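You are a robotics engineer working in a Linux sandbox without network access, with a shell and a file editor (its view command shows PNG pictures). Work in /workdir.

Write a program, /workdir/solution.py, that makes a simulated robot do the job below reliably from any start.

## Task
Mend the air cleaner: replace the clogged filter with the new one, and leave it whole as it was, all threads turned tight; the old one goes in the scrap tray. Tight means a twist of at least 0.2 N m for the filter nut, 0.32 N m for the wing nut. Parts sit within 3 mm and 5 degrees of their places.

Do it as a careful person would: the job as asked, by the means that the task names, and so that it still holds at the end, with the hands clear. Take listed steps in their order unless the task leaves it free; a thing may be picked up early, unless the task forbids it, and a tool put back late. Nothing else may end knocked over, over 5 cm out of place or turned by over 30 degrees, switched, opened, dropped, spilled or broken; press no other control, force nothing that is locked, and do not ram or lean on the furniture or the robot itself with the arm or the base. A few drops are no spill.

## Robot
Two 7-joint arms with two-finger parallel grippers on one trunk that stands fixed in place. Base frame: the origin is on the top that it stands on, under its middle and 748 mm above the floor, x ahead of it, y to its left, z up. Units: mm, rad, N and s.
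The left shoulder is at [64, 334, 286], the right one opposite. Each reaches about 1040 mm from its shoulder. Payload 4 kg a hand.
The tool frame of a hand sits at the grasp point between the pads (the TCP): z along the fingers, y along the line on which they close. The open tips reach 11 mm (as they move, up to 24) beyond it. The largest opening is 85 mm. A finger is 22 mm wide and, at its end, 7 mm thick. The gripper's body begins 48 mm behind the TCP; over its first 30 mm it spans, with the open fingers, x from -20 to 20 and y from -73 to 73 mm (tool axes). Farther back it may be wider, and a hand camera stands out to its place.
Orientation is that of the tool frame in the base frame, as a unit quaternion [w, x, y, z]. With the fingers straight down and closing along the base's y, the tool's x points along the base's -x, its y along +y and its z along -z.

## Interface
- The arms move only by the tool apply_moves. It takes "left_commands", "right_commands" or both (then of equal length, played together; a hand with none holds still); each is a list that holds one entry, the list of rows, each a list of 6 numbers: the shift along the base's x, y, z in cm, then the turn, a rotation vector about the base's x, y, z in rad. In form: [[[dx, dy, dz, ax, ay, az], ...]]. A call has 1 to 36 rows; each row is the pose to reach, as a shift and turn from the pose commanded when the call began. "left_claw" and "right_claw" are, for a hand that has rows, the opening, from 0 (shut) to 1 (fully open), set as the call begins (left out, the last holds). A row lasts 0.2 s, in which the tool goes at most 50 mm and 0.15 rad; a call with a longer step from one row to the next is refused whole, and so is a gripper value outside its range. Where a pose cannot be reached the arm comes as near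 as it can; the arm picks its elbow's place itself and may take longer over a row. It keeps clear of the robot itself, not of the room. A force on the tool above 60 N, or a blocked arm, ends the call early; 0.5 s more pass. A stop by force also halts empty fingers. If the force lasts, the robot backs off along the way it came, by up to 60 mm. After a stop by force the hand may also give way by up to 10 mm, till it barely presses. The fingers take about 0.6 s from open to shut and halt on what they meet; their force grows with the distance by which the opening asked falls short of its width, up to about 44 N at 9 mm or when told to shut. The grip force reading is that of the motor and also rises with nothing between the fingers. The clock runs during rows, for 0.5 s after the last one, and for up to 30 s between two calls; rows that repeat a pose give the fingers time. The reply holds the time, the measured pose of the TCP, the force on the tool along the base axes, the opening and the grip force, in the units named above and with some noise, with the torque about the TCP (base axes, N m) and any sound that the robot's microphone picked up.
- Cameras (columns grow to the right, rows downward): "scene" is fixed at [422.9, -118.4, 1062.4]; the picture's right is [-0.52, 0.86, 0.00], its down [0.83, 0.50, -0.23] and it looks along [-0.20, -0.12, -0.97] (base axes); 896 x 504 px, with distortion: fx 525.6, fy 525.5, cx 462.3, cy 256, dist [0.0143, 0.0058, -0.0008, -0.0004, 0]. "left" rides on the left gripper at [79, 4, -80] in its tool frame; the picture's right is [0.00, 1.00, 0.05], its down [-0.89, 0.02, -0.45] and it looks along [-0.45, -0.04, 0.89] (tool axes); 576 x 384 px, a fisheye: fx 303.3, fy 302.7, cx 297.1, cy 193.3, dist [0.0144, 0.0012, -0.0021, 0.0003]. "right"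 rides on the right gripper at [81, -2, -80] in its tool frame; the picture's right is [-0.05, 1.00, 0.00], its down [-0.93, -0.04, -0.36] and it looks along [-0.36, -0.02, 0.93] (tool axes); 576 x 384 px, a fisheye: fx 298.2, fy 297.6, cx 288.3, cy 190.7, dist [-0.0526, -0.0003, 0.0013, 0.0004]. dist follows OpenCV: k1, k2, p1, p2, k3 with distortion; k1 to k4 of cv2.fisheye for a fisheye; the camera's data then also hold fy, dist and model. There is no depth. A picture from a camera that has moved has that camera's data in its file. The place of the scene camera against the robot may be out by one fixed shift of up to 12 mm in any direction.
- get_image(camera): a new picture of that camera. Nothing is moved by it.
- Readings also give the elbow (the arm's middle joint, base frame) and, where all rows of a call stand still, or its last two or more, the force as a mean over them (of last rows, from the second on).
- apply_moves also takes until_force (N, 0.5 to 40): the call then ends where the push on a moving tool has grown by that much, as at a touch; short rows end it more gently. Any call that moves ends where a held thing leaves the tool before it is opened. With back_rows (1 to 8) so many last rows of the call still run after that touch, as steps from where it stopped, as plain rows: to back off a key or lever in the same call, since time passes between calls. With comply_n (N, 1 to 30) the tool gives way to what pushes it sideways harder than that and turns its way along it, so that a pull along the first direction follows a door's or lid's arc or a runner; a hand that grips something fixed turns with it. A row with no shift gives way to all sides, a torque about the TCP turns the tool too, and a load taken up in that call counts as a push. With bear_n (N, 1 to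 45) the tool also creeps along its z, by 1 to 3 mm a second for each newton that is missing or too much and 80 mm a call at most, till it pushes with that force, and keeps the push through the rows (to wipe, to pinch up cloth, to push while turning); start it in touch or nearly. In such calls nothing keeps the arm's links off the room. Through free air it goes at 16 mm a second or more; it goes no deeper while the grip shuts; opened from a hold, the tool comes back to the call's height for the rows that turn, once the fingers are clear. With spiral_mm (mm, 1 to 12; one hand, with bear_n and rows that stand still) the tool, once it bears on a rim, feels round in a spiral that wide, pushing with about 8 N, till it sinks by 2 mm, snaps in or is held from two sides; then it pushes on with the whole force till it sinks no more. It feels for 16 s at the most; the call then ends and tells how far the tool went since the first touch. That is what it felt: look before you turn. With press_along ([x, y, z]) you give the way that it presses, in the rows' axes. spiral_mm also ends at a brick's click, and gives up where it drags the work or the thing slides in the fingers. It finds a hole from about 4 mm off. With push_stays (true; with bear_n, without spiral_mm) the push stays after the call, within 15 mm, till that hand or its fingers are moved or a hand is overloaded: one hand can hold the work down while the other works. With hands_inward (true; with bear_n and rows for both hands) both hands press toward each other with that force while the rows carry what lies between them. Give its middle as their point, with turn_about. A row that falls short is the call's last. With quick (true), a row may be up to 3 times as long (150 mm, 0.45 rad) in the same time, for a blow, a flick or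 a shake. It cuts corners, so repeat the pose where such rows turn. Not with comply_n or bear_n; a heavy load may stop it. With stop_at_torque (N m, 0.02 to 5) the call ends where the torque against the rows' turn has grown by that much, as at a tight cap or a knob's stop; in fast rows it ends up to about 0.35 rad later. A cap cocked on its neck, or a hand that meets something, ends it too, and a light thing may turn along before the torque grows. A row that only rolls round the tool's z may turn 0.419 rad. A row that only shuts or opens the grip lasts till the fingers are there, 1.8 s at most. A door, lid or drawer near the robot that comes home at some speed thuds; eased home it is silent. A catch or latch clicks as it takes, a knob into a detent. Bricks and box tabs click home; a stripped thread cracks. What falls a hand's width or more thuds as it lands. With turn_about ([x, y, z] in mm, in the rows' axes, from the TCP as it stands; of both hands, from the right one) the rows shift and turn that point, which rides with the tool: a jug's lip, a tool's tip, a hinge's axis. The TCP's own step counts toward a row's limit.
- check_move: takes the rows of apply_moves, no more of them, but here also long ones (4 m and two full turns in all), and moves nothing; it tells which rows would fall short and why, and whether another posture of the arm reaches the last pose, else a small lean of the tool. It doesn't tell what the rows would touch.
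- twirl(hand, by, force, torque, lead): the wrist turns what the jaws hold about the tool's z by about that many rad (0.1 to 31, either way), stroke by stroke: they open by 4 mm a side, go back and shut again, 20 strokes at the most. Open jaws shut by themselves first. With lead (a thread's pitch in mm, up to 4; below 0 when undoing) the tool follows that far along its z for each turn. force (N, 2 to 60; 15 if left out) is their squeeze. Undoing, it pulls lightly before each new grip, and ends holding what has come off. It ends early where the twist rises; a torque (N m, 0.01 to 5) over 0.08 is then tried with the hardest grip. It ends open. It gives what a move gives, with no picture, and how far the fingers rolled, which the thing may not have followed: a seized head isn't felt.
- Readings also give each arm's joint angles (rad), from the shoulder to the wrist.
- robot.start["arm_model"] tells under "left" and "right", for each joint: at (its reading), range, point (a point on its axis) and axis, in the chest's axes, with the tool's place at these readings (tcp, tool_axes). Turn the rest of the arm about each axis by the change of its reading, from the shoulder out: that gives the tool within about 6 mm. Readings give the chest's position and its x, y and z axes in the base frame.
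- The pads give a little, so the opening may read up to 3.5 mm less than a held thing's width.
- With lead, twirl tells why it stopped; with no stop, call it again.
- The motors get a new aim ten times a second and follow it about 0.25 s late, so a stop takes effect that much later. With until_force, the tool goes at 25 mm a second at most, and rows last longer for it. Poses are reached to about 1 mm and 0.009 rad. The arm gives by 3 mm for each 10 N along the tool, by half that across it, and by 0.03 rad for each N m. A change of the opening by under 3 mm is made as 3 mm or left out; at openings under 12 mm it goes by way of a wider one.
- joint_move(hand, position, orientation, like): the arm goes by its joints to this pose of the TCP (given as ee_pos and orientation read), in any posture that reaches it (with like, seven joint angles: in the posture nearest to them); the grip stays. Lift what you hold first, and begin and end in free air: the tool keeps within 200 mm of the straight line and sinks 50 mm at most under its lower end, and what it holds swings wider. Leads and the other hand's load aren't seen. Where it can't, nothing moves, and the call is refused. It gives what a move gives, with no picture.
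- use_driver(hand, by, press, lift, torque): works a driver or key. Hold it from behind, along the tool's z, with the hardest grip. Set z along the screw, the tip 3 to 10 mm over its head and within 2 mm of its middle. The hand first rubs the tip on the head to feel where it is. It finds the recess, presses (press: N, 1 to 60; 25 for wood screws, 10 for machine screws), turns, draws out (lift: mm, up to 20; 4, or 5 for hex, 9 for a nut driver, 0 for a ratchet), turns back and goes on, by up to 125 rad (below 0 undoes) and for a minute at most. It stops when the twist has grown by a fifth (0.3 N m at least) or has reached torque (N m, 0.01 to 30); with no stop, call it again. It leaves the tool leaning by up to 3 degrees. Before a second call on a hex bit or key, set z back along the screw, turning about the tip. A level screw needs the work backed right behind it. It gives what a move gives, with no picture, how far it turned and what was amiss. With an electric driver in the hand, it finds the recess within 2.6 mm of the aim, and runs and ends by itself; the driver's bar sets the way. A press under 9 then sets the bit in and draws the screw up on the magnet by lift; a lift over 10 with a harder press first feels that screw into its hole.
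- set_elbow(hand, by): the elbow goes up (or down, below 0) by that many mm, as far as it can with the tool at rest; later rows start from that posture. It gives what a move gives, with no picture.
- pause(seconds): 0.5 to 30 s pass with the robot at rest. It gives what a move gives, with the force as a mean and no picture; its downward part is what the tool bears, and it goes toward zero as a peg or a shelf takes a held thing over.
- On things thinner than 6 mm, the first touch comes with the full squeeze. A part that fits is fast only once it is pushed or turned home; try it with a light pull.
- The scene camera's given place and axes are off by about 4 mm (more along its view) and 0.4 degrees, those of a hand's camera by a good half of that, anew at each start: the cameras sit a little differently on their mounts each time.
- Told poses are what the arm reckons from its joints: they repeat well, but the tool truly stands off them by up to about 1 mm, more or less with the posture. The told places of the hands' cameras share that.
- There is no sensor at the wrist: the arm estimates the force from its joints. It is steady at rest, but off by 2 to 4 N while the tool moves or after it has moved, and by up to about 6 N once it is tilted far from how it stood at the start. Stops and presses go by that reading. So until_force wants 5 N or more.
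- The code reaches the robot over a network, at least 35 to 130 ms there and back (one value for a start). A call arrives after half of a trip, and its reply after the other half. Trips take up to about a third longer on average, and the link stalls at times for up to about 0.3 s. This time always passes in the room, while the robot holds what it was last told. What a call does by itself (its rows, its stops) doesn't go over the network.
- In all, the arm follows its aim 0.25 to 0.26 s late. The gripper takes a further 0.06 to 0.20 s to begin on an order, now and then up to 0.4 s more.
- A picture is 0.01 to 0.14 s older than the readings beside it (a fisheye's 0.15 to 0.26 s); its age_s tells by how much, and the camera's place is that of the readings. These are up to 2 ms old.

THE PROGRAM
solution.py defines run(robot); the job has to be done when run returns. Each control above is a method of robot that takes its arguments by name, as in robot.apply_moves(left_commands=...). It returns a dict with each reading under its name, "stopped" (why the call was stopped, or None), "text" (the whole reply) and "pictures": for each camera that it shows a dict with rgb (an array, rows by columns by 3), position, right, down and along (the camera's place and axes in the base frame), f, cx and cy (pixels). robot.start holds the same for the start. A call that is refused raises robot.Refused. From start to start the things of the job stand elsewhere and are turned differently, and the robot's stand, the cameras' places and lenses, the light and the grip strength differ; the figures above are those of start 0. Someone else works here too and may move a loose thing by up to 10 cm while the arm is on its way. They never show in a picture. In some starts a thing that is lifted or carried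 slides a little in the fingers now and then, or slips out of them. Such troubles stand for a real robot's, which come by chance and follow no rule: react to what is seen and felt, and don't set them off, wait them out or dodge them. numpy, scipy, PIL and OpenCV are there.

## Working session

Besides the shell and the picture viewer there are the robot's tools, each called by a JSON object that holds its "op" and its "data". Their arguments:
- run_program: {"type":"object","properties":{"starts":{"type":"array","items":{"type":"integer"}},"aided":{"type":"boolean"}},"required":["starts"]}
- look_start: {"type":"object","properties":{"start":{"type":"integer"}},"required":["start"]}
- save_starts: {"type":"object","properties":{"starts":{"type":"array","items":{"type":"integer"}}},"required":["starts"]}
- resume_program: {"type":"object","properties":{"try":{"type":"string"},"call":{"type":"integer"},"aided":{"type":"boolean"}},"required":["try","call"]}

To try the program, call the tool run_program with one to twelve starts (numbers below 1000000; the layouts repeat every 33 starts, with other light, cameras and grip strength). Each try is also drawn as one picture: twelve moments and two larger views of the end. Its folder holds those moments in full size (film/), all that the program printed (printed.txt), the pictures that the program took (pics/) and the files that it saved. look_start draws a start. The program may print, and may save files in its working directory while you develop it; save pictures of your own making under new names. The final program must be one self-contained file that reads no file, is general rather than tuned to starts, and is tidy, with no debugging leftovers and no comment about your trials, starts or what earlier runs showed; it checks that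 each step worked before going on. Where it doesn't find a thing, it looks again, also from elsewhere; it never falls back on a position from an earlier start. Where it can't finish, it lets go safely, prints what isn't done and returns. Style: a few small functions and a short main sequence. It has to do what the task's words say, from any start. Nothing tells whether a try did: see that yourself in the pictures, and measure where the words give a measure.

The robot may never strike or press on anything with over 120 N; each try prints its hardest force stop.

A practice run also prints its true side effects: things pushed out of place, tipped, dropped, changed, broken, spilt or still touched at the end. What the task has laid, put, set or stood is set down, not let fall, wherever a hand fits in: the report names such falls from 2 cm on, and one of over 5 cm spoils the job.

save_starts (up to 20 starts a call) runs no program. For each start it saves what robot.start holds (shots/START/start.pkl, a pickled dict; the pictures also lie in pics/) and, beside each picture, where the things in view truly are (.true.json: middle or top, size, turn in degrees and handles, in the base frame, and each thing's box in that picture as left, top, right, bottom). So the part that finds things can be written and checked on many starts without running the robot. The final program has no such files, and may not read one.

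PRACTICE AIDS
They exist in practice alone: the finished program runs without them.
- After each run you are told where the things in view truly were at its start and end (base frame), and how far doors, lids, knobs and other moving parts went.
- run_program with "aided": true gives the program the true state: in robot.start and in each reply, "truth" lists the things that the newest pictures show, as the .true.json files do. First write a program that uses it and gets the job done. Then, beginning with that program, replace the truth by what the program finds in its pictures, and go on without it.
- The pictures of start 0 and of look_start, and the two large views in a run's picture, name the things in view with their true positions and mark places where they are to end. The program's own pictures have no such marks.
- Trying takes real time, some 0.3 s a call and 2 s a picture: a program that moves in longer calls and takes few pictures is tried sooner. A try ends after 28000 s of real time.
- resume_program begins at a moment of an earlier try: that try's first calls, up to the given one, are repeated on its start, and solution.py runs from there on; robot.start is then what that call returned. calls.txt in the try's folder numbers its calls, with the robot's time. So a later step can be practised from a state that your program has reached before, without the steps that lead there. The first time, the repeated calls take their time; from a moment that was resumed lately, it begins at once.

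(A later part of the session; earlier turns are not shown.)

{"op": "run_program", "data": {"starts": [15], "aided": true}}

```text
start 15: the program ran to its end; ended at 23 s after 28 calls; force stops 0; side effects: none; picture: runs/004_start15/film.png
truly, at the start (base frame, mm): new filter middle [104.0, 94.0, 26.0], turned 52.0 degrees; filter cover middle [152.0, -53.0, 90.0], turned -86.0 degrees; wing nut middle [152.0, -53.0, 146.0], turned 64.0 degrees; cleaner scrap top [307.0, -319.0, 1.0], turned -102.0 degrees; leaflet middle [464.0, 48.0, 139.0], turned -84.0 degrees; scrap tray middle [307.0, -319.0, 15.0], turned -102.0 degrees
truly, at the end (base frame, mm): new filter middle [104.0, 94.0, 26.0], turned 52.0 degrees; filter cover middle [152.0, -53.0, 90.0], turned -86.0 degrees; wing nut middle [152.0, -53.0, 146.0], turned 64.0 degrees; cleaner scrap top [307.0, -319.0, 1.0], turned -102.0 degrees; leaflet middle [464.0, 48.0, 139.0], turned -84.0 degrees; scrap tray middle [307.0, -319.0, 15.0], turned -102.0 degrees
ll t=18.3 p=[ 205.5 -129.1  264.6] yaw=-1.38 F=[-1.3  0.   1. ] T=[ 0.07 -0.14  0.11] w=0.0 gf=47.1 q=[-1.43 -1.2  -0.69  2.07 -0.73  2.05 -0.63] None ["right joints allow a turn about the tool's z of: [2.269, 0.0]"]
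roll t=19.6 p=[ 205.4 -128.9  264.6] yaw=-0.86 F=[-2.7  0.8 -0.4] T=[-0.09 -0.49  0.01] w=0.0 gf=47.2 q=[-1.43 -1.2  -0.69  2.07 -0.73  2.05 -0.11] None ["right joints allow a turn about the tool's z of: [2.793, 0.0]"]
roll t=20.8 p=[ 205.5 -129.7  264.1] yaw=-0.34 F=[-1.9 -1.4  0.1] T=[ 0.2  -0.31  0.03] w=0.0 gf=47.4 q=[-1.42 -1.2  -0.69  2.07 -0.73  2.05  0.4 ] None ["right joints allow a turn about the tool's z of: [3.316, 0.0]"]
[{'name': 'new filter', 'centre': [104.0, 94.0, 26.0], 'size': [55.0, 55.0, 59.0], 'yaw': 52.0, 'tilt': 0, 'foot_top_z': [-3.0, 56.0]}, {'name': 'filter cover', 'centre': [152.0, -53.0, 90.0], 'size': [80.0, 80.0, 92.0], 'yaw': -86.0, 'tilt': 0, 'foot_top_z': [44.0, 136.0]}, {'name': 'wing nut', 'centre': [152.0, -53.0, 146.0], 'size': [43.0, 18.0, 20.0], 'yaw': 64.0, 'tilt': 0, 'foot_top_z': [136.0, 156.0]}, {'name': 'cleaner scrap', 'top': [307.0, -319.0, 1.0], 'size': [137.0, 115.0], 'yaw': -102.0}, {'name': 'leaflet', 'centre': [464.0, 48.0, 139.0], 'size': [450.0, 207.0, 285.0], 'yaw': -84.0, 'tilt': 0, 'foot_top_z': [-3.0, 282.0]}, {'name': 'scrap tray', 'centre': [307.0, -319.0, 15.0], 'size': [143.0, 121.0, 36.0], 'yaw': -102.0, 'tilt': 0, 'foot_top_z': [-3.0, 33.0]}]
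twirl t=23.0 p=[ 205.5 -129.8  264.6] yaw=-0.34 F=[-2.7 -1.8 -0.5] T=[ 0.24 -0.46 -0.04] w=0.0 gf=47.6 q=[-1.42 -1.2  -0.69  2.07 -0.73  2.04  0.4 ] the jaws are shut, and hold nothing ['fingers rolled: 0.0', 'strokes: 0', 'stopped: the jaws are shut, and hold nothing']
[{'name': 'new filter', 'centre': [104.0, 94.0, 26.0], 'size': [55.0, 55.0, 59.0], 'yaw': 52.0, 'tilt': 0, 'foot_top_z': [-3.0, 56.0]}, {'name': 'filter cover', 'centre': [152.0, -53.0, 90.0], 'size': [80.0, 80.0, 92.0], 'yaw': -86.0, 'tilt': 0, 'foot_top_z': [44.0, 136.0]}, {'name': 'wing nut', 'centre': [152.0, -53.0, 146.0], 'size': [43.0, 18.0, 20.0], 'yaw': 64.0, 'tilt': 0, 'foot_top_z': [136.0, 156.0]}, {'name': 'cleaner scrap', 'top': [307.0, -319.0, 1.0], 'size': [137.0, 115.0], 'yaw': -102.0}, {'name': 'leaflet', 'centre': [464.0, 48.0, 139.0], 'size': [450.0, 207.0, 285.0], 'yaw': -84.0, 'tilt': 0, 'foot_top_z': [-3.0, 282.0]}, {'name': 'scrap tray', 'centre': [307.0, -319.0, 15.0], 'size': [143.0, 121.0, 36.0], 'yaw': -102.0, 'tilt': 0, 'foot_top_z': [-3.0, 33.0]}]
```

```bash
cd /workdir; ls runs/004_start15 runs/004_start15/pics; cut -c1-600 runs/004_start15/printed.txt | head -50; head -c 1000 runs/004_start15/calls.txt
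```

```text
runs/004_start15:
calls.txt
film
film.png
pics
printed.txt
solution.py

runs/004_start15/pics:
000_left.json
000_left.png
000_right.json
000_right.png
000_scene.json
000_scene.png
005_right.json
005_right.png
008_right.json
008_right.png
011_right.json
011_right.png
014_right.json
014_right.png
018_right.json
018_right.png
020_right.json
020_right.png
021_scene.json
021_scene.png
029_right.json
029_right.png
031_right.json
031_right.png
[{'name': 'new filter', 'centre': [104.0, 94.0, 26.0], 'size': [55.0, 55.0, 59.0], 'yaw': 52.0, 'tilt': 0, 'foot_top_z': [-3.0, 56.0]}, {'name': 'filter cover', 'centre': [152.0, -53.0, 90.0], 'size': [80.0, 80.0, 92.0], 'yaw': -86.0, 'tilt': 0, 'foot_top_z': [44.0, 136.0]}, {'name': 'wing nut', 'centre': [152.0, -53.0, 146.0], 'size': [43.0, 18.0, 20.0], 'yaw': 64.0, 'tilt': 0, 'foot_top_z': [136.0, 156.0]}, {'name': 'cleaner scrap', 'top': [307.0, -319.0, 1.0], 'size': [137.0, 115.0], 'yaw': -102.0}, {'name': 'leaflet', 'centre': [464.0, 48.0, 139.0], 'size': [450.0, 207.0, 285.0], 'yaw': -8
go t=2.6 p=[ 300.3 -300.2  329.5] yaw=3.14 F=[-1.3 -0.9  0.1] T=[ 0.23 -0.15  0.04] w=85.1 gf=0.0 q=[-0.7  -0.19 -0.65  1.91 -0.12  1.38 -3.06] None ["right joints allow a turn about the tool's z of: [0.0, -6.283]"]
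go t=4.9 p=[ 237.3 -169.5  313.5] yaw=2.34 F=[-1.6 -1.  -0.3] T=[ 0.15 -0.39  0.07] w=85.1 gf=0.1 q=[-1.57 -1.08 -0.66  1.96 -0.66  2.05 -3.06] None ['right hand out of reach, approached as far as the arm can: row 7 (row 7: joint 6, 7 at its end (1 is at the shoulder); short by 15.0 mm and 0.087 rad)', "right joints allow a turn about the tool's z of: [0.0, -6.283]"]
go t=5.8 p=[ 235.1 -166.6  309.4] yaw=2.34 F=[-2.2 -1.3  0.1] T=[ 0.2  -0.39  0.1 ] w=85.1 gf=0.0 q=[-1.56 -1.09 -0.66  1.97 -0.66  2.05 -3.07] None ['right hand out of reach, approached as far as the arm can: row 1 (row 1: joint 6, 7 at its end (1 is at the shoulder); short by 31.0 mm and 0.0 rad)', "right joints allow a turn about the tool's z of: [0.0, -6.283]"]
dict_keys(['stopped', 'text', 'taken', 'truth', 'pictures']) taken [{'name': 'new filter', 'centre': [104.0, 94.0, 26.0], 'size': [55.0, 55.0, 59.0], 'yaw': 52.0, 'tilt': 0, 'foot_top_z': [-3.0, 56.0]}, {'name': 'filter cover', 'centre': [152.0, -53.0, 90.0], 'size': [80.0, 80.0, 92.0], 'yaw': -86.0, 'tilt': 0, 'foot_top_z': [44.0, 136.0]}, {'name': 'wing nut', 'centre': [152.0, -53.0, 146.0], 'size': [43.0, 18.0, 20.0], 'yaw': 64.0, 'tilt': 0, 'foot_top_z': [136.0, 156.0]}, {'name': 'cleaner scrap', 'top': [307.0, -319.0, 1.0], 'size': [137.0, 115.0], 'yaw': -102.0}, {'name': 'leaflet', 'cent
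right hand would fall short: row 1, 2 (row 1: joint 6, 7 at its end (1 is at the shoulder); short by 1.0 mm and 0.681 rad; another posture of the arm reaches the last pose)
roll t=6.8 p=[ 234.6 -167.6  309. ] yaw=2.34 F=[-3.  -1.7  0.7] T=[ 0.34 -0.58  0.01] w=85.1 gf=0.0 q=[-1.56 -1.09 -0.65  1.98 -0.66  2.05 -3.06] None ['right hand out of reach, approached as far as the arm can: row 1 (row 1: joint 6, 7 at its end (1 is at the shoulder); short by 1.0 mm and 0.401 rad)', "right joints allow a turn about the tool's z of: [0.0, -6.283]"]
right hand would fall short: row 1, 2 (row 1: joint 6, 7 at its end (1 is at the shoulder); short by 1.0 mm and 0.681 rad; another posture of the arm reaches the last pose)
roll t=7.8 p=[ 234.4 -168.4  308.7] yaw=2.34 F=[-2.7 -1.3  0.2] T=[ 0.24 -0.49  0.04] w=85.1 gf=0.0 q=[-1.56 -1.09 -0.65  1.98 -0.66  2.05 -3.07] None ['right hand out of reach, approached as far as the arm can: row 1 (row 1: joint 6, 7 at its end (1 is at the shoulder); short by 1.0 mm and 0.401 rad)', "right joints allow a turn about the tool's z of: [0.0, -6.283]"]
right hand would fall short: row 1, 2 (row 1: joint 6, 7 at its end (1 is at the shoulder); short by 1.0 mm and 0.681 rad; another posture of the arm reaches the last pose)
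roll t=8.8 p=[ 234.6 -169.4  307.7] yaw=2.33 F=[-2.7  0.7  0.2] T=[-0.01 -0.38  0.04] w=85.1 gf=0.1 q=[-1.57 -1.09 -0.65  1.99 -0.66  2.04 -3.07] None ['right hand out of reach, approached as far as the arm can: row 1 (row 1: joint 6, 7 at its end (1 is at the shoulder); short by 1.0 mm and 0.401 rad)', "right joints allow a turn about the tool's z of: [0.0, -6.283]"]
go t=10.3 p=[ 214.3 -140.6  280.1] yaw=2.80 F=[-1.4 -0.8  0. ] T=[ 0.15 -0.32  0.1 ] w=42.9 gf=0.1 q=[-1.39 -1.09 -0.75  2.04 -0.7   1.96 -2.81] None ["right hand out of reach, approached as far as the arm can: row 4 (row 4: the arm would meet the robot's body; short by 4.0 mm and 0.035 rad)", "right joints allow a turn about the tool's z of: [0.349, 0.0]"]
go t=11.6 p=[ 205.2 -129.   264.8] yaw=2.80 F=[-1.   0.3  0.7] T=[-0.01 -0.24 -0.06] w=42.9 gf=0.0 q=[-1.43 -1.21 -0.68  2.08 -0.73  2.05 -2.72] None ["right hand out of reach, approached as far as the arm can: row 1 (row 1: the arm would meet the robot's body; short by 11.0 mm and 0.0 rad)", "right joints allow a turn about the tool's z of: [0.175, 0.0]"]
grip t=13.3 p=[ 205.2 -129.1  264.9] yaw=2.80 F=[-1.1  0.3  0.7] T=[-0.01 -0.26 -0.06] w=0.0 gf=46.8 q=[-1.43 -1.21 -0.68  2.08 -0.73  2.05 -2.72] None ["right joints allow a turn about the tool's z of: [0.175, 0.0]"]
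roll t=14.7 p=[ 205.4 -129.3  264.8] yaw=-2.95 F=[-1.1  0.   0.6] T=[ 0.07 -0.17 -0.03] w=0.0 gf=47.1 q=[-1.43 -1.2  -0.68  2.08 -0.73  2.05 -2.2 ] None ["right joints allow a turn about the tool's z of: [0.698, 0.0]"]
roll t=15.9 p=[ 205.5 -129.4  264.8] yaw=-2.43 F=[-1.5 -1.7 -0.3] T=[ 0.36 -0.24  0.07] w=0.0 gf=47.1 q=[-1.43 -1.2  -0.69  2.08 -0.73  2.05 -1.68] None ["right joints allow a turn about the tool's z of: [1.222, 0.0]"]
roll t=17.1 p=[ 205.7 -129.4  264.8] yaw=-1.90 F=[-1.  -0.5  0.5] T=[ 0.03 -0.14 -0.02] w=0.0 gf=47.1 q=[-1.43 -1.2  -0.69  2.07 -0.73  2.05 -1.15] None ["right joints allow a turn about the tool's z of: [1.745, 0.0]"]
roll t=18.3 p=[ 205.5 -129.1  264.6] yaw=-1.38 F=[-1.3  0.   1. ] T=[ 0.07 -0.14  0.11] w=0.0 gf=47.1 q=[-1.43 -1.2  -0.69  2.07 -0.73  2.05 -0.63] None ["right joints allow a turn about the tool's z of: [2.269, 0.0]"]
roll t=19.6 p=[ 205.4 -128.9  264.6] yaw=-0.86 F=[-2.7  0.8 -0.4] T=[-0.09 -0.49  0.01] w=0.0 gf=47.2 q=[-1.43 -1.2  -0.69  2.07 -0.73  2.05 -0.11] None ["right joints allow a turn about the tool's z of: [2.793, 0.0]"]
roll t=20.8 p=[ 205.5 -129.7  264.1] yaw=-0.34 F=[-1.9 -1.4  0.1] T=[ 0.2  -0.31  0.03] w=0.0 gf=47.4 q=[-1.42 -1.2  -0.69  2.07 -0.73  2.05  0.4 ] None ["right joints allow a turn about the tool's z of: [3.316, 0.0]"]
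[{'name': 'new filter', 'centre': [104.0, 94.0, 26.0], 'size': [55.0, 55.0, 59.0], 'yaw': 52.0, 'tilt': 0, 'foot_top_z': [-3.0, 56.0]}, {'name': 'filter cover', 'centre': [152.0, -53.0, 90.0], 'size': [80.0, 80.0, 92.0], 'yaw': -86.0, 'tilt': 0, 'foot_top_z': [44.0, 136.0]}, {'name': 'wing nut', 'centre': [152.0, -53.0, 146.0], 'size': [43.0, 18.0, 20.0], 'yaw': 64.0, 'tilt': 0, 'foot_top_z': [136.0, 156.0]}, {'name': 'cleaner scrap', 'top': [307.0, -319.0, 1.0], 'size': [137.0, 115.0], 'yaw': -102.0}, {'name': 'leaflet', 'centre': [464.0, 48.0, 139.0], 'size': [450.0, 207.0, 285.0], 'yaw': -8
twirl t=23.0 p=[ 205.5 -129.8  264.6] yaw=-0.34 F=[-2.7 -1.8 -0.5] T=[ 0.24 -0.46 -0.04] w=0.0 gf=47.6 q=[-1.42 -1.2  -0.69  2.07 -0.73  2.04  0.4 ] the jaws are shut, and hold nothing ['fingers rolled: 0.0', 'strokes: 0', 'stopped: the jaws are shut, and hold nothing']
[{'name': 'new filter', 'centre': [104.0, 94.0, 26.0], 'size': [55.0, 55.0, 59.0], 'yaw': 52.0, 'tilt': 0, 'foot_top_z': [-3.0, 56.0]}, {'name': 'filter cover', 'centre': [152.0, -53.0, 90.0], 'size': [80.0, 80.0, 92.0], 'yaw': -86.0, 'tilt': 0, 'foot_top_z': [44.0, 136.0]}, {'name': 'wing nut', 'centre': [152.0, -53.0, 146.0], 'size': [43.0, 18.0, 20.0], 'yaw': 64.0, 'tilt': 0, 'foot_top_z': [136.0, 156.0]}, {'name': 'cleaner scrap', 'top': [307.0, -319.0, 1.0], 'size': [137.0, 115.0], 'yaw': -102.0}, {'name': 'leaflet', 'centre': [464.0, 48.0, 139.0], 'size': [450.0, 207.0, 285.0], 'yaw': -8
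1 2.6 s apply_moves
2 4.9 s apply_moves
3 5.8 s apply_moves
4 5.8 s get_image
5 6.0 s check_move
6 6.8 s apply_moves
7 6.9 s get_image
8 7.0 s check_move
9 7.8 s apply_moves
10 7.9 s get_image
11 8.0 s check_move
12 8.8 s apply_moves
13 8.9 s get_image
14 10.3 s apply_moves
15 11.6 s apply_moves
16 11.7 s get_image
17 13.3 s apply_moves
18 13.4 s get_image
19 13.5 s get_image
20 14.7 s apply_moves
21 15.9 s apply_moves
22 17.1 s apply_moves
23 18.3 s apply_moves
24 19.6 s apply_moves
25 20.8 s apply_moves
26 20.9 s get_image
27 23.0 s twirl
28 23.1 s get_image
```

View /workdir/runs/004_start15/film.png

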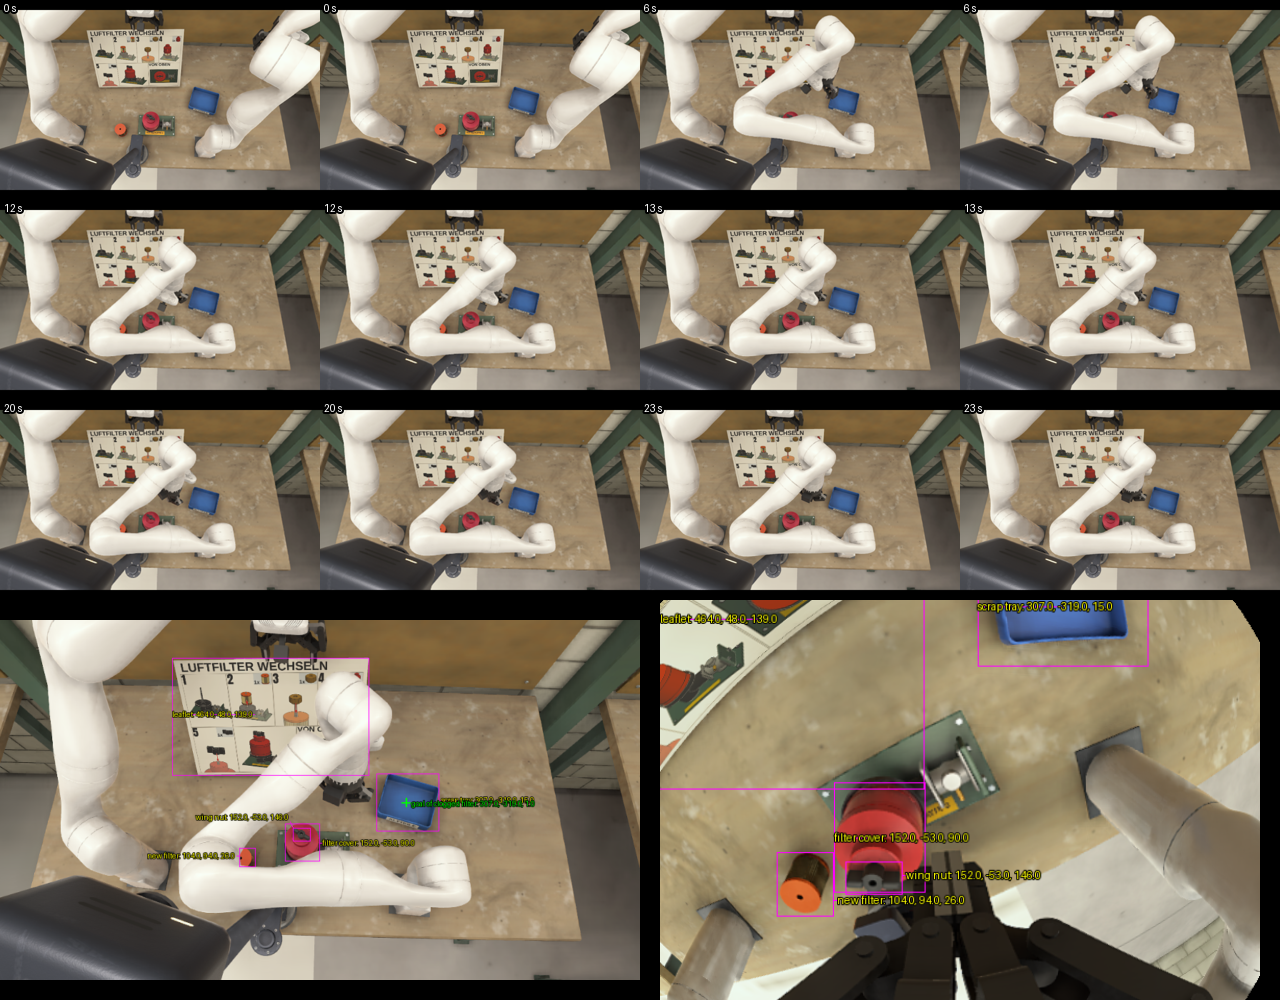

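```bash
cd /workdir; cat > dev/cam.py <<'EOF'
import numpy as np, cv2, json, pickle
from PIL import Image
np.set_printoptions(precision=2, suppress=True, linewidth=200)
def load(path):
    p = json.load(open(path.replace('.png', '.json')))
    p = {k: (np.array(v, float) if isinstance(v, list) else v) for k, v in p.items()}
    p['rgb'] = np.array(Image.open(path).convert('RGB')); return p
def axes(p): return np.array([p['right'], p['down'], p['along']])
def K(p): return np.array([[p['f'], 0, p['cx']], [0, p['fy'], p['cy']], [0, 0, 1]])
def rays(p, uv):
    uv = np.array(uv, float).reshape(-1, 1, 2)
    n = cv2.fisheye.undistortPoints(uv, K(p), p['dist']) if p['model'] == 'fisheye' else cv2.undistortPoints(uv, K(p), p['dist'])
    d = np.c_[n.reshape(-1, 2), np.ones(len(n))] @ axes(p)
    return d / np.linalg.norm(d, axis=1)[:, None]
def hit(p, uv, v, ax=2):
    d = rays(p, uv); return p['position'] + d * ((v - p['position'][ax]) / d[:, ax])[:, None]
def proj(p, P):
    c = (np.array(P, float) - p['position']) @ axes(p).T
    x, y, z = c[..., 0], c[..., 1], c[..., 2]; k = p['dist']
    if p['model'] == 'fisheye':
        r = np.hypot(x, y) + 1e-9; t = np.arctan2(r, z); t2 = t * t
        s = t * (1 + t2 * (k[0] + t2 * (k[1] + t2 * (k[2] + t2 * k[3])))) / r; u, v = x * s, y * s
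    else:
        x, y = x / z, y / z; r2 = x * x + y * y; s = 1 + r2 * (k[0] + r2 * (k[1] + r2 * k[4]))
        u = x * s + 2 * k[2] * x * y + k[3] * (r2 + 2 * x * x); v = y * s + k[2] * (r2 + 2 * y * y) + 2 * k[3] * x * y
    return np.stack([p['f'] * u + p['cx'], p['fy'] * v + p['cy']], -1)
def start(s): return pickle.load(open(f'/workdir/shots/{s}/start.pkl', 'rb'))
def truth(s):
    th = {}
    for c in ('scene', 'left', 'right'):
        for t in json.load(open(f'/workdir/shots/{s}/pics/000_{c}.true.json'))['things']: th[t['name']] = t
    return th
def sheet(ims, cols, out='/workdir/pics/z.png', labels=None, scale=1):
    ims = [np.array(Image.open(i).convert('RGB')) if isinstance(i, str) else i for i in ims]
    ims = [np.dstack([i] * 3) if i.ndim == 2 else i for i in ims]
    if scale != 1: ims = [cv2.resize(i, None, fx=scale, fy=scale, interpolation=cv2.INTER_CUBIC if scale > 1 else cv2.INTER_AREA) for i in ims]
    h = max(i.shape[0] for i in ims); w = max(i.shape[1] for i in ims)
    S = np.zeros((h * -(-len(ims) // cols), w * cols, 3), np.uint8)
    for k, i in enumerate(ims):
        y, x = k // cols * h, k % cols * w
        S[y:y + i.shape[0], x:x + i.shape[1]] = np.clip(i, 0, 255)
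        if labels is not None: cv2.putText(S, str(labels[k]), (x + 3, y + 16), 0, 0.55, (0, 255, 255), 2)
    Image.fromarray(S).save(out)
EOF
cd dev; python3 -c "
from cam import *
print(hit(start(4)['pictures']['scene'],[(385,328),(300,95),(290,12),(315,35),(335,45),(430,330),(357,335),(403,360)],0,1))
print(hit(start(12)['pictures']['scene'],[(398,232),(372,90),(432,243),(358,230),(398,285)],0,1))
print(hit(start(5)['pictures']['scene'],[(1328-896,1372-1008),(1192-896,1100-1008),(1182-896,1015-1008),(1367-896,1362-1008)],0,1))
ims=[]
for s in range(33):
    p=start(s)['pictures']['scene'];T=truth(s)
    X,Y=np.meshgrid(np.arange(650,-250,-4),np.arange(900,-900,-4),indexing='ij')
    uv=proj(p,np.stack([X,Y,X*0+T['new filter']['foot_top_z'][0]],-1)).astype('f4')
    im=cv2.remap(p['rgb'],uv[...,0],uv[...,1],1)
    for x in (0,200,400): im[(650-x)//4,::4]=(0,255,255)
    ims.append(im)
sheet(ims,4,labels=range(33))
"
```

```text
[[ -35.26    0.    101.5 ]
 [-154.79    0.    730.72]
 [-151.31    0.    879.17]
 [-115.01    0.    835.35]
 [ -82.67    0.    813.26]
 [  78.71    0.     55.58]
 [-104.61    0.    101.42]
 [   4.57    0.    -27.79]]
[[ -11.44    0.    131.06]
 [ -73.46    0.    430.21]
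 [  77.42    0.    123.83]
 [-124.24    0.    113.76]
 [ -13.29    0.      4.63]]
[[  -7.12    0.    140.72]
 [-159.08    0.    737.16]
 [-153.38    0.    825.84]
 [  77.38    0.    106.26]]
```

View /workdir/pics/z.png

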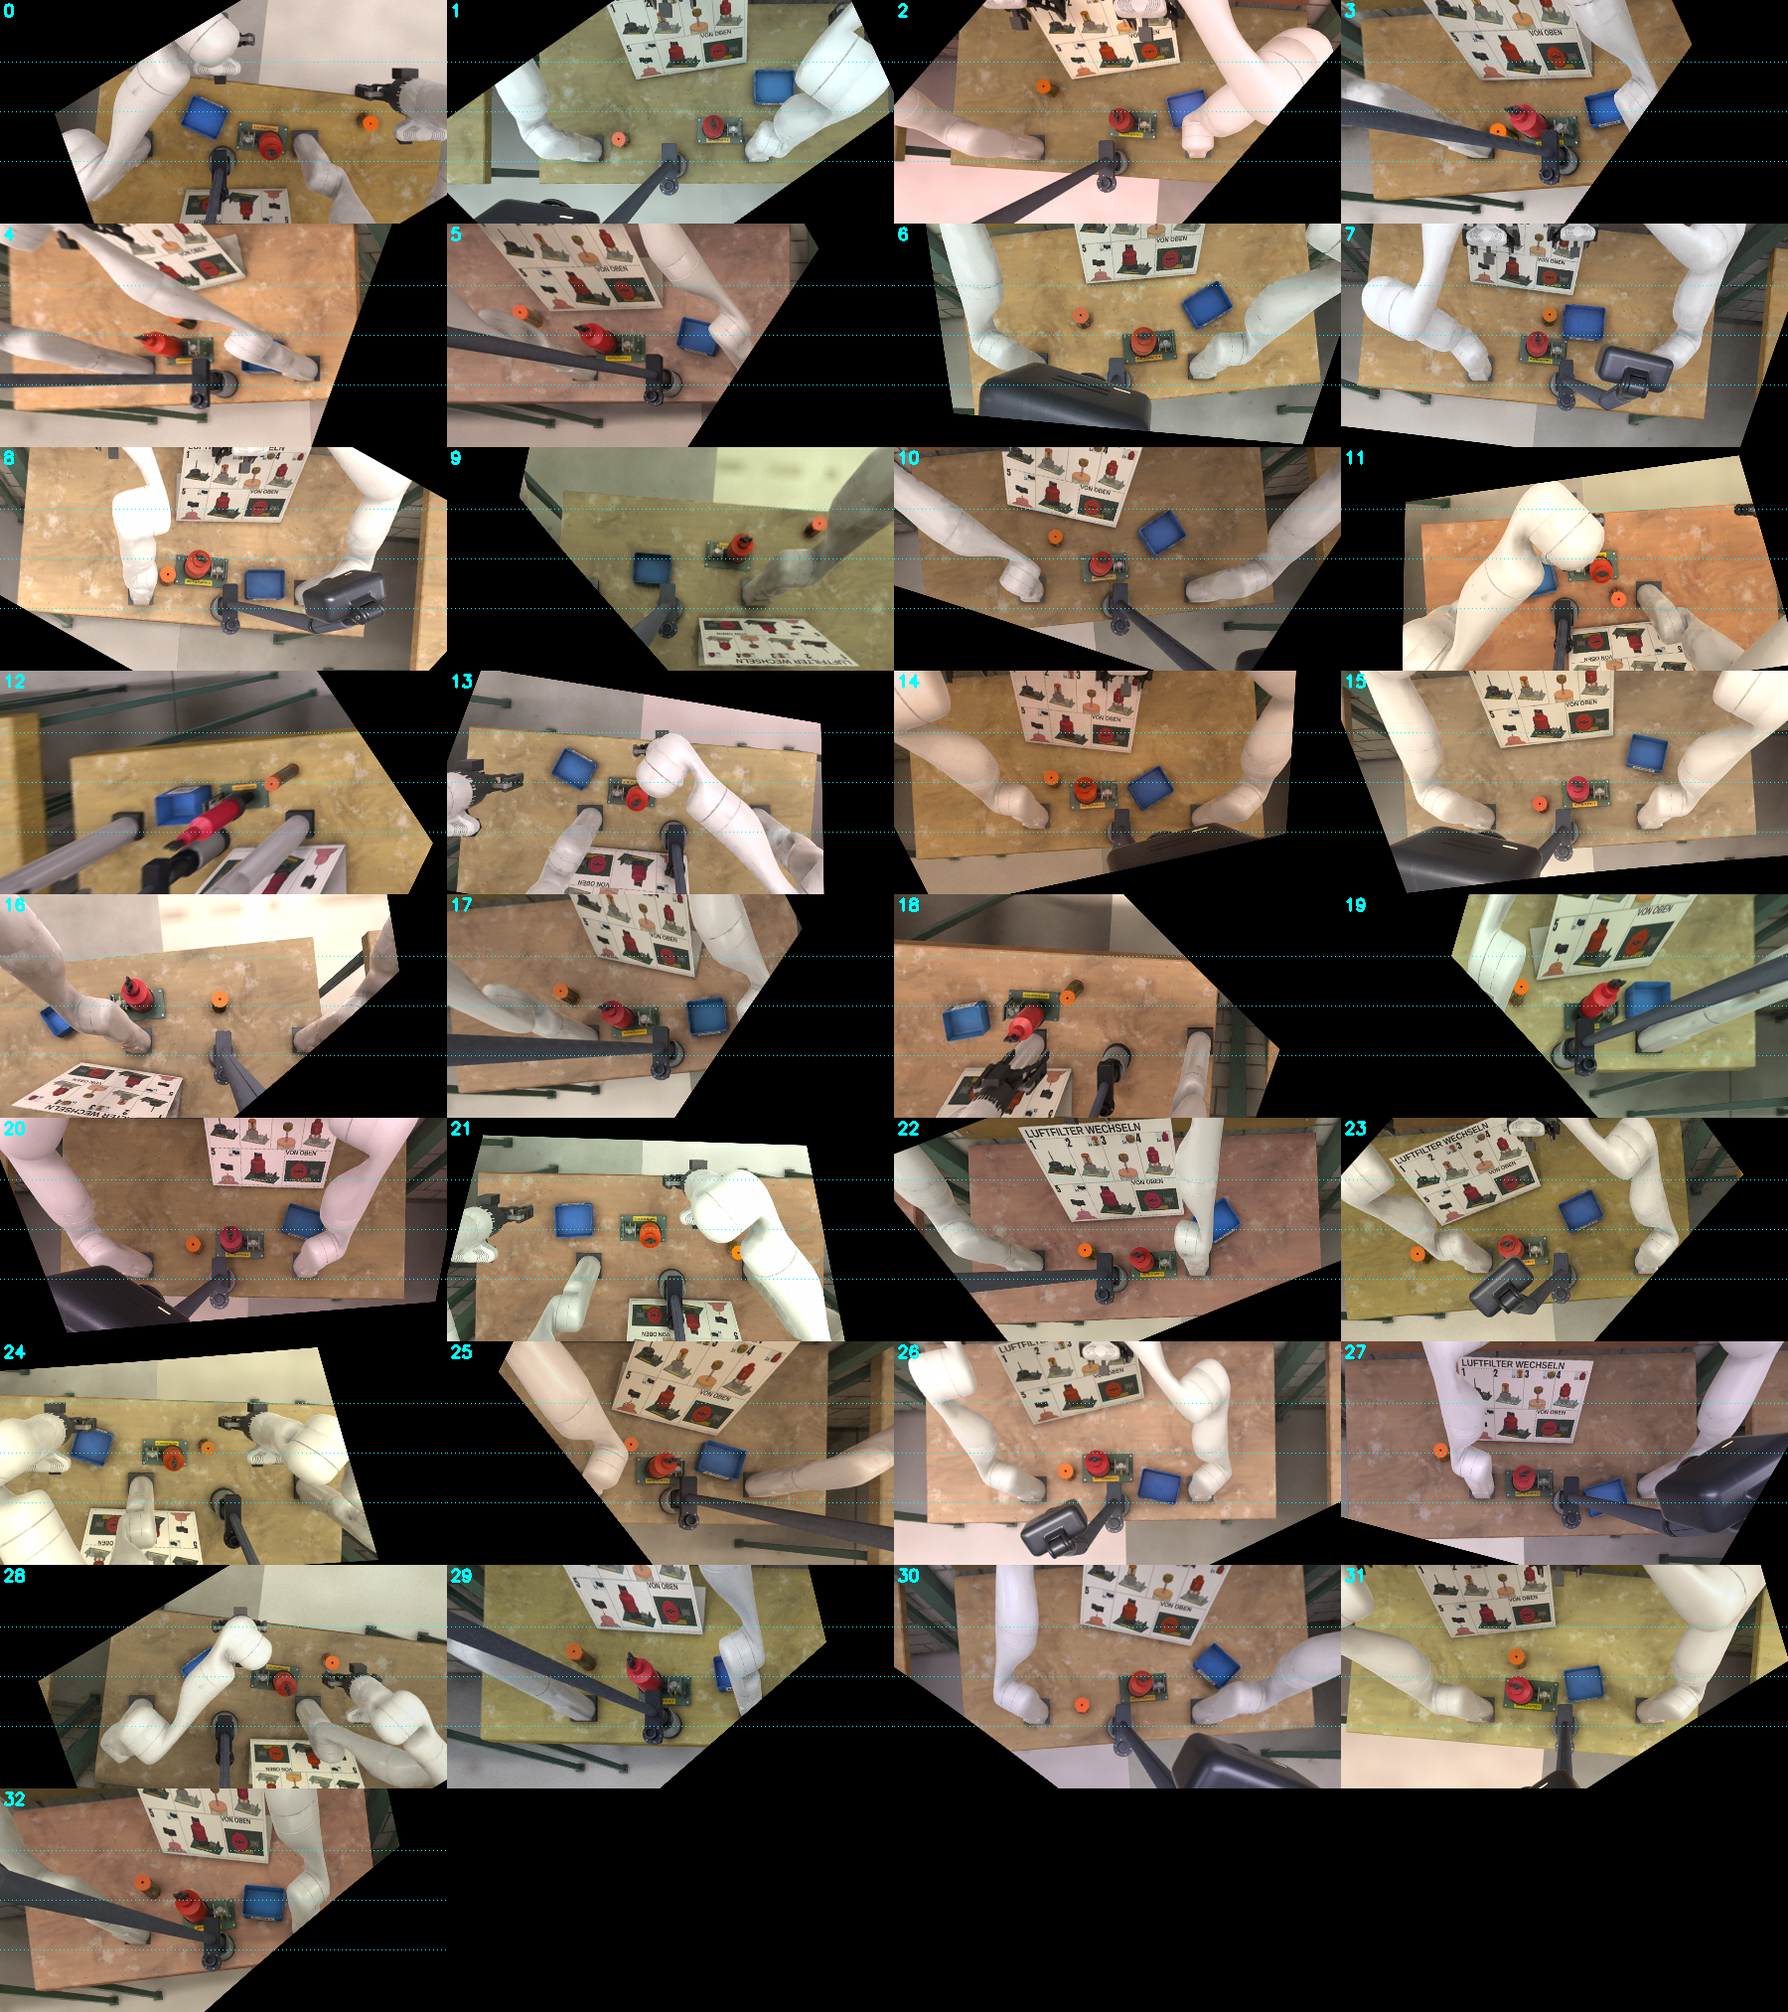

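```bash
cd /workdir; cat > dev/base.py <<'EOF'
import numpy as np, time
from scipy.spatial.transform import Rotation as Rot
np.set_printoptions(precision=2, suppress=True, linewidth=200)
def wrap(a, p=2*np.pi): return (a + p/2) % p - p/2
def down(yaw):
    c, s = np.cos(yaw), np.sin(yaw)
    return np.array([[c, s, 0], [s, -c, 0], [0, 0, -1.0]])
def f(v, n=1): return ' '.join(f'{x:.{n}f}' for x in v)
class Arm:
    def __init__(s, robot, name):
        s.robot, s.name, s.r = robot, name, robot.start
        s.sign = 1 if name == 'right' else -1
        s.base = np.array([60, -330. * s.sign])
    def g(s, k): return np.array(s.r[s.name + '_' + k])
    @property
    def pos(s): return s.g('ee_pos')
    @property
    def R(s):
        q = s.g('orientation'); return Rot.from_quat([*q[1:], q[0]]).as_matrix()
    def az(s, p): return np.arctan2(p[1] - s.base[1], p[0] - s.base[0])
    @property
    def yaw(s):
        y = s.az(s.pos) + s.sign * s.g('joint angles')[6]
        return y + wrap(np.arctan2(s.R[1, 0], s.R[0, 0]) - y)
    def show(s, tag=''):
        r = s.r
        extra = [l for l in r['text'].split('\n') if not l.startswith(('left_', 'right_', 'chest', 'clock')) and 'joints allow' not in l]
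        print(f"{tag} t={r['clock']} p={f(s.pos)} y={s.yaw:.2f} F={f(s.g('contact_force'))} T={f(s.g('ft_torque'),2)} w={s.g('grip_width')} gf={s.g('finger_force')}", f"q={f(s.g('joint angles'))}" if tag=='go' else '', *extra)
    def rows(s, rows, claw=None, tag='', **kw):
        a = {s.name + '_commands': [[[float(v) for v in r] for r in rows]]}
        if claw is not None: a[s.name + '_claw'] = float(claw)
        s.r = s.robot.apply_moves(**a, **kw); s.show(tag); return s.r
    def go(s, p, yaw=None, claw=None, step=40, tag='go', **kw):
        d = np.array(p, float) - s.pos
        turn = 0 if yaw is None else yaw - s.yaw
        n = int(max(1, np.ceil(np.linalg.norm(d) / step), np.ceil(abs(turn) / 0.13)))
        if n > 36:
            s.go(s.pos + d / 2, s.yaw + turn / 2, claw=claw, step=step, **kw)
            return s.go(p, yaw, step=step, **kw)
        y0, R0 = s.yaw, s.R
        rows = [[*(d * k / n / 10), *Rot.from_matrix(down(y0 + turn * k / n) @ R0.T).as_rotvec()] for k in range(1, n + 1)]
        return s.rows(rows, claw, tag, **kw)
    def up(s, dz, step=40, **kw):
        n = int(np.ceil(abs(dz) / step))
        return s.rows([[0, 0, dz * k / n / 10, 0, 0, 0] for k in range(1, n + 1)], tag='up', **kw)
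    def roll(s, a, dz=0, rate=0.4, **kw):
        n = int(np.ceil(abs(a) / rate))
        return s.rows([[0, 0, dz * k / n / 10, 0, 0, a * k / n] for k in range(1, n + 1)], tag='roll', **kw)
    def grip(s, w, **kw): return s.rows([[0] * 6], w / 85, tag='grip', **kw)
    def pic(s, names=()):
        r = s.robot.get_image(camera=s.name)
        for t in r.get('truth', []):
            if names == 'all' or t['name'] in names: print('   ', *[v for k, v in t.items()])
        return r
def things(r): return {t['name']: t for t in r.get('truth', [])}
EOF
cat dev/base.py > solution.py; cat >> solution.py <<'EOF'
def run(robot):
    T = things(robot.start)
    a = Arm(robot, 'right')
    W = ['wing nut']
    w = T['wing nut']; c = np.array(w['centre']); top = w['foot_top_z'][1]
    a.roll(a.az(a.pos) - a.yaw)
    a.go([300, -200, 300], 0.5)
    a.go([c[0], c[1], 280], a.az(c))
    a.pic()
    a.go([c[0], c[1], top + 25], a.az(c) - 2.8)
    a.pic()
    for i in range(4):
        a.roll(1.4)
        a.pic()
    wy = a.az(c) + wrap(np.radians(w['yaw']) - a.az(c) + 1.5, np.pi) - 1.5
    a.roll(wy - a.yaw, claw=0.5)
    a.go([c[0], c[1], top + 8], wy)
    a.pic()
    a.grip(0)
    a.pic(W)
    for i in range(4):
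        a.roll(np.pi/8, rate=0.2)
    a.pic(W)
    a.roll(np.pi/2, dz=0.3)
    a.pic(W)
    a.r = robot.twirl(hand='right', by=-6.3, lead=-1.0); a.show('twirl')
    a.pic(W)
    a.r = robot.twirl(hand='right', by=-20, lead=-1.0); a.show('twirl')
    a.pic(W)
EOF
```

```text
(no output)
```

{"op": "run_program", "data": {"starts": [15], "aided": true}}

```text
start 15: the program ran to its end; ended at 156 s after 30 calls; force stops 0; side effects: the hand isn't clear of cleaner cover; picture: runs/005_start15/film.png
truly, at the start (base frame, mm): new filter middle [104.0, 94.0, 26.0], turned 52.0 degrees; filter cover middle [152.0, -53.0, 90.0], turned -86.0 degrees; wing nut middle [152.0, -53.0, 146.0], turned 64.0 degrees; cleaner scrap top [307.0, -319.0, 1.0], turned -102.0 degrees; leaflet middle [464.0, 48.0, 139.0], turned -84.0 degrees; scrap tray middle [307.0, -319.0, 15.0], turned -102.0 degrees
truly, at the end (base frame, mm): new filter middle [104.0, 94.0, 26.0], turned 52.0 degrees; filter cover middle [152.0, -53.0, 90.0], turned -86.0 degrees; wing nut middle [152.0, -53.0, 146.0], turned -127.0 degrees; cleaner scrap top [307.0, -319.0, 1.0], turned -102.0 degrees; leaflet middle [464.0, 48.0, 139.0], turned -84.0 degrees; scrap tray middle [307.0, -319.0, 15.0], turned -102.0 degrees
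roll t=3.0 p=395.2 -487.0 384.0 y=-0.43 F=-2.1 2.2 0.4 T=-0.30 -0.25 0.04 w=85.1 gf=0.1 
go t=5.5 p=299.8 -200.1 300.2 y=0.50 F=-1.4 -0.9 -0.1 T=0.10 -0.25 0.03 w=85.1 gf=0.2 q=-1.5 0.1 -2.0 1.9 0.1 1.3 -0.1
go t=7.3 p=151.2 -52.3 279.4 y=1.25 F=-1.5 -0.3 -0.2 T=0.11 -0.48 0.01 w=85.1 gf=0.0 q=-1.2 -0.0 -2.3 1.9 -0.0 1.2 0.1
go t=12.4 p=153.1 -54.0 181.0 y=-1.55 F=-2.1 0.1 -1.0 T=0.10 -0.36 0.22 w=85.1 gf=0.0 q=-1.0 -0.3 -2.0 2.1 -0.3 0.9 -2.3
roll t=14.4 p=152.8 -53.3 181.7 y=-0.15 F=-1.8 0.9 0.1 T=-0.09 -0.25 0.01 w=85.1 gf=0.0 
roll t=16.5 p=153.0 -53.5 182.0 y=1.26 F=-1.6 -0.1 -0.2 T=0.03 -0.31 -0.01 w=85.1 gf=0.1 
roll t=18.6 p=152.5 -53.5 181.4 y=2.65 F=-2.2 -1.2 -1.0 T=0.16 -0.37 0.02 w=85.1 gf=0.0 
roll t=20.9 p=153.3 -53.3 181.7 y=4.05 F=-1.3 -0.5 -0.2 T=0.00 -0.18 -0.06 w=85.1 gf=0.0 
roll t=24.0 p=153.1 -53.0 180.9 y=1.11 F=-2.7 -1.3 -0.7 T=0.13 -0.38 -0.02 w=42.9 gf=0.1 
go t=24.8 p=152.0 -54.0 164.0 y=1.11 F=-1.2 -0.6 1.1 T=0.13 -0.11 0.06 w=42.9 gf=0.0 q=-0.9 -0.8 -1.4 2.2 -0.8 1.3 1.0
grip t=26.6 p=151.9 -53.6 164.3 y=1.12 F=-1.6 -0.1 2.1 T=0.17 -0.09 0.09 w=17.5 gf=58.7 
    wing nut [152.0, -53.0, 146.0] [43.0, 18.0, 20.0] 64.0 0 [136.0, 156.0]
roll t=27.7 p=151.9 -53.6 164.3 y=1.51 F=-1.7 -1.7 1.8 T=0.26 -0.25 0.14 w=17.5 gf=58.7 
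roll t=28.7 p=151.9 -53.6 164.4 y=1.91 F=-0.6 0.0 0.6 T=0.05 -0.10 0.09 w=17.5 gf=59.0 
roll t=29.7 p=151.9 -53.6 164.4 y=2.30 F=-2.8 0.7 -0.5 T=-0.12 -0.42 0.03 w=17.5 gf=58.3 
roll t=30.7 p=151.9 -53.6 164.5 y=2.69 F=-2.9 -0.4 -0.1 T=0.15 -0.39 0.07 w=17.5 gf=58.5 
    wing nut [152.0, -53.0, 146.0] [43.0, 18.0, 20.0] 154.0 0 [136.0, 156.0]
roll t=33.3 p=151.9 -53.6 164.7 y=4.21 F=2.5 -0.3 0.1 T=0.10 0.05 0.04 w=17.5 gf=58.9 
    wing nut [152.0, -53.0, 146.0] [43.0, 18.0, 20.0] -119.0 0 [137.0, 156.0]
twirl t=80.2 p=151.7 -52.9 166.4 y=1.09 F=-2.4 -1.0 0.4 T=0.01 -0.49 -0.02 w=26.2 gf=0.0  fingers rolled: -6.301 strokes: 4
    wing nut [152.0, -53.0, 146.0] [43.0, 18.0, 20.0] 81.0 0 [136.0, 156.0]
twirl t=156.0 p=151.4 -54.1 169.9 y=3.72 F=-1.4 0.0 1.2 T=0.10 -0.21 -0.07 w=25.1 gf=0.0  fingers rolled: -15.184 strokes: 6
    wing nut [152.0, -53.0, 146.0] [43.0, 18.0, 20.0] -127.0 0 [137.0, 156.0]
```

```bash
cd /workdir/dev; python3 -c "
from cam import *; import glob
fs=sorted(glob.glob('../runs/005_start15/pics/*right.png'))[1:]
sheet(fs,3,labels=[f[-13:] for f in fs])"
```

```text
(no output)
```

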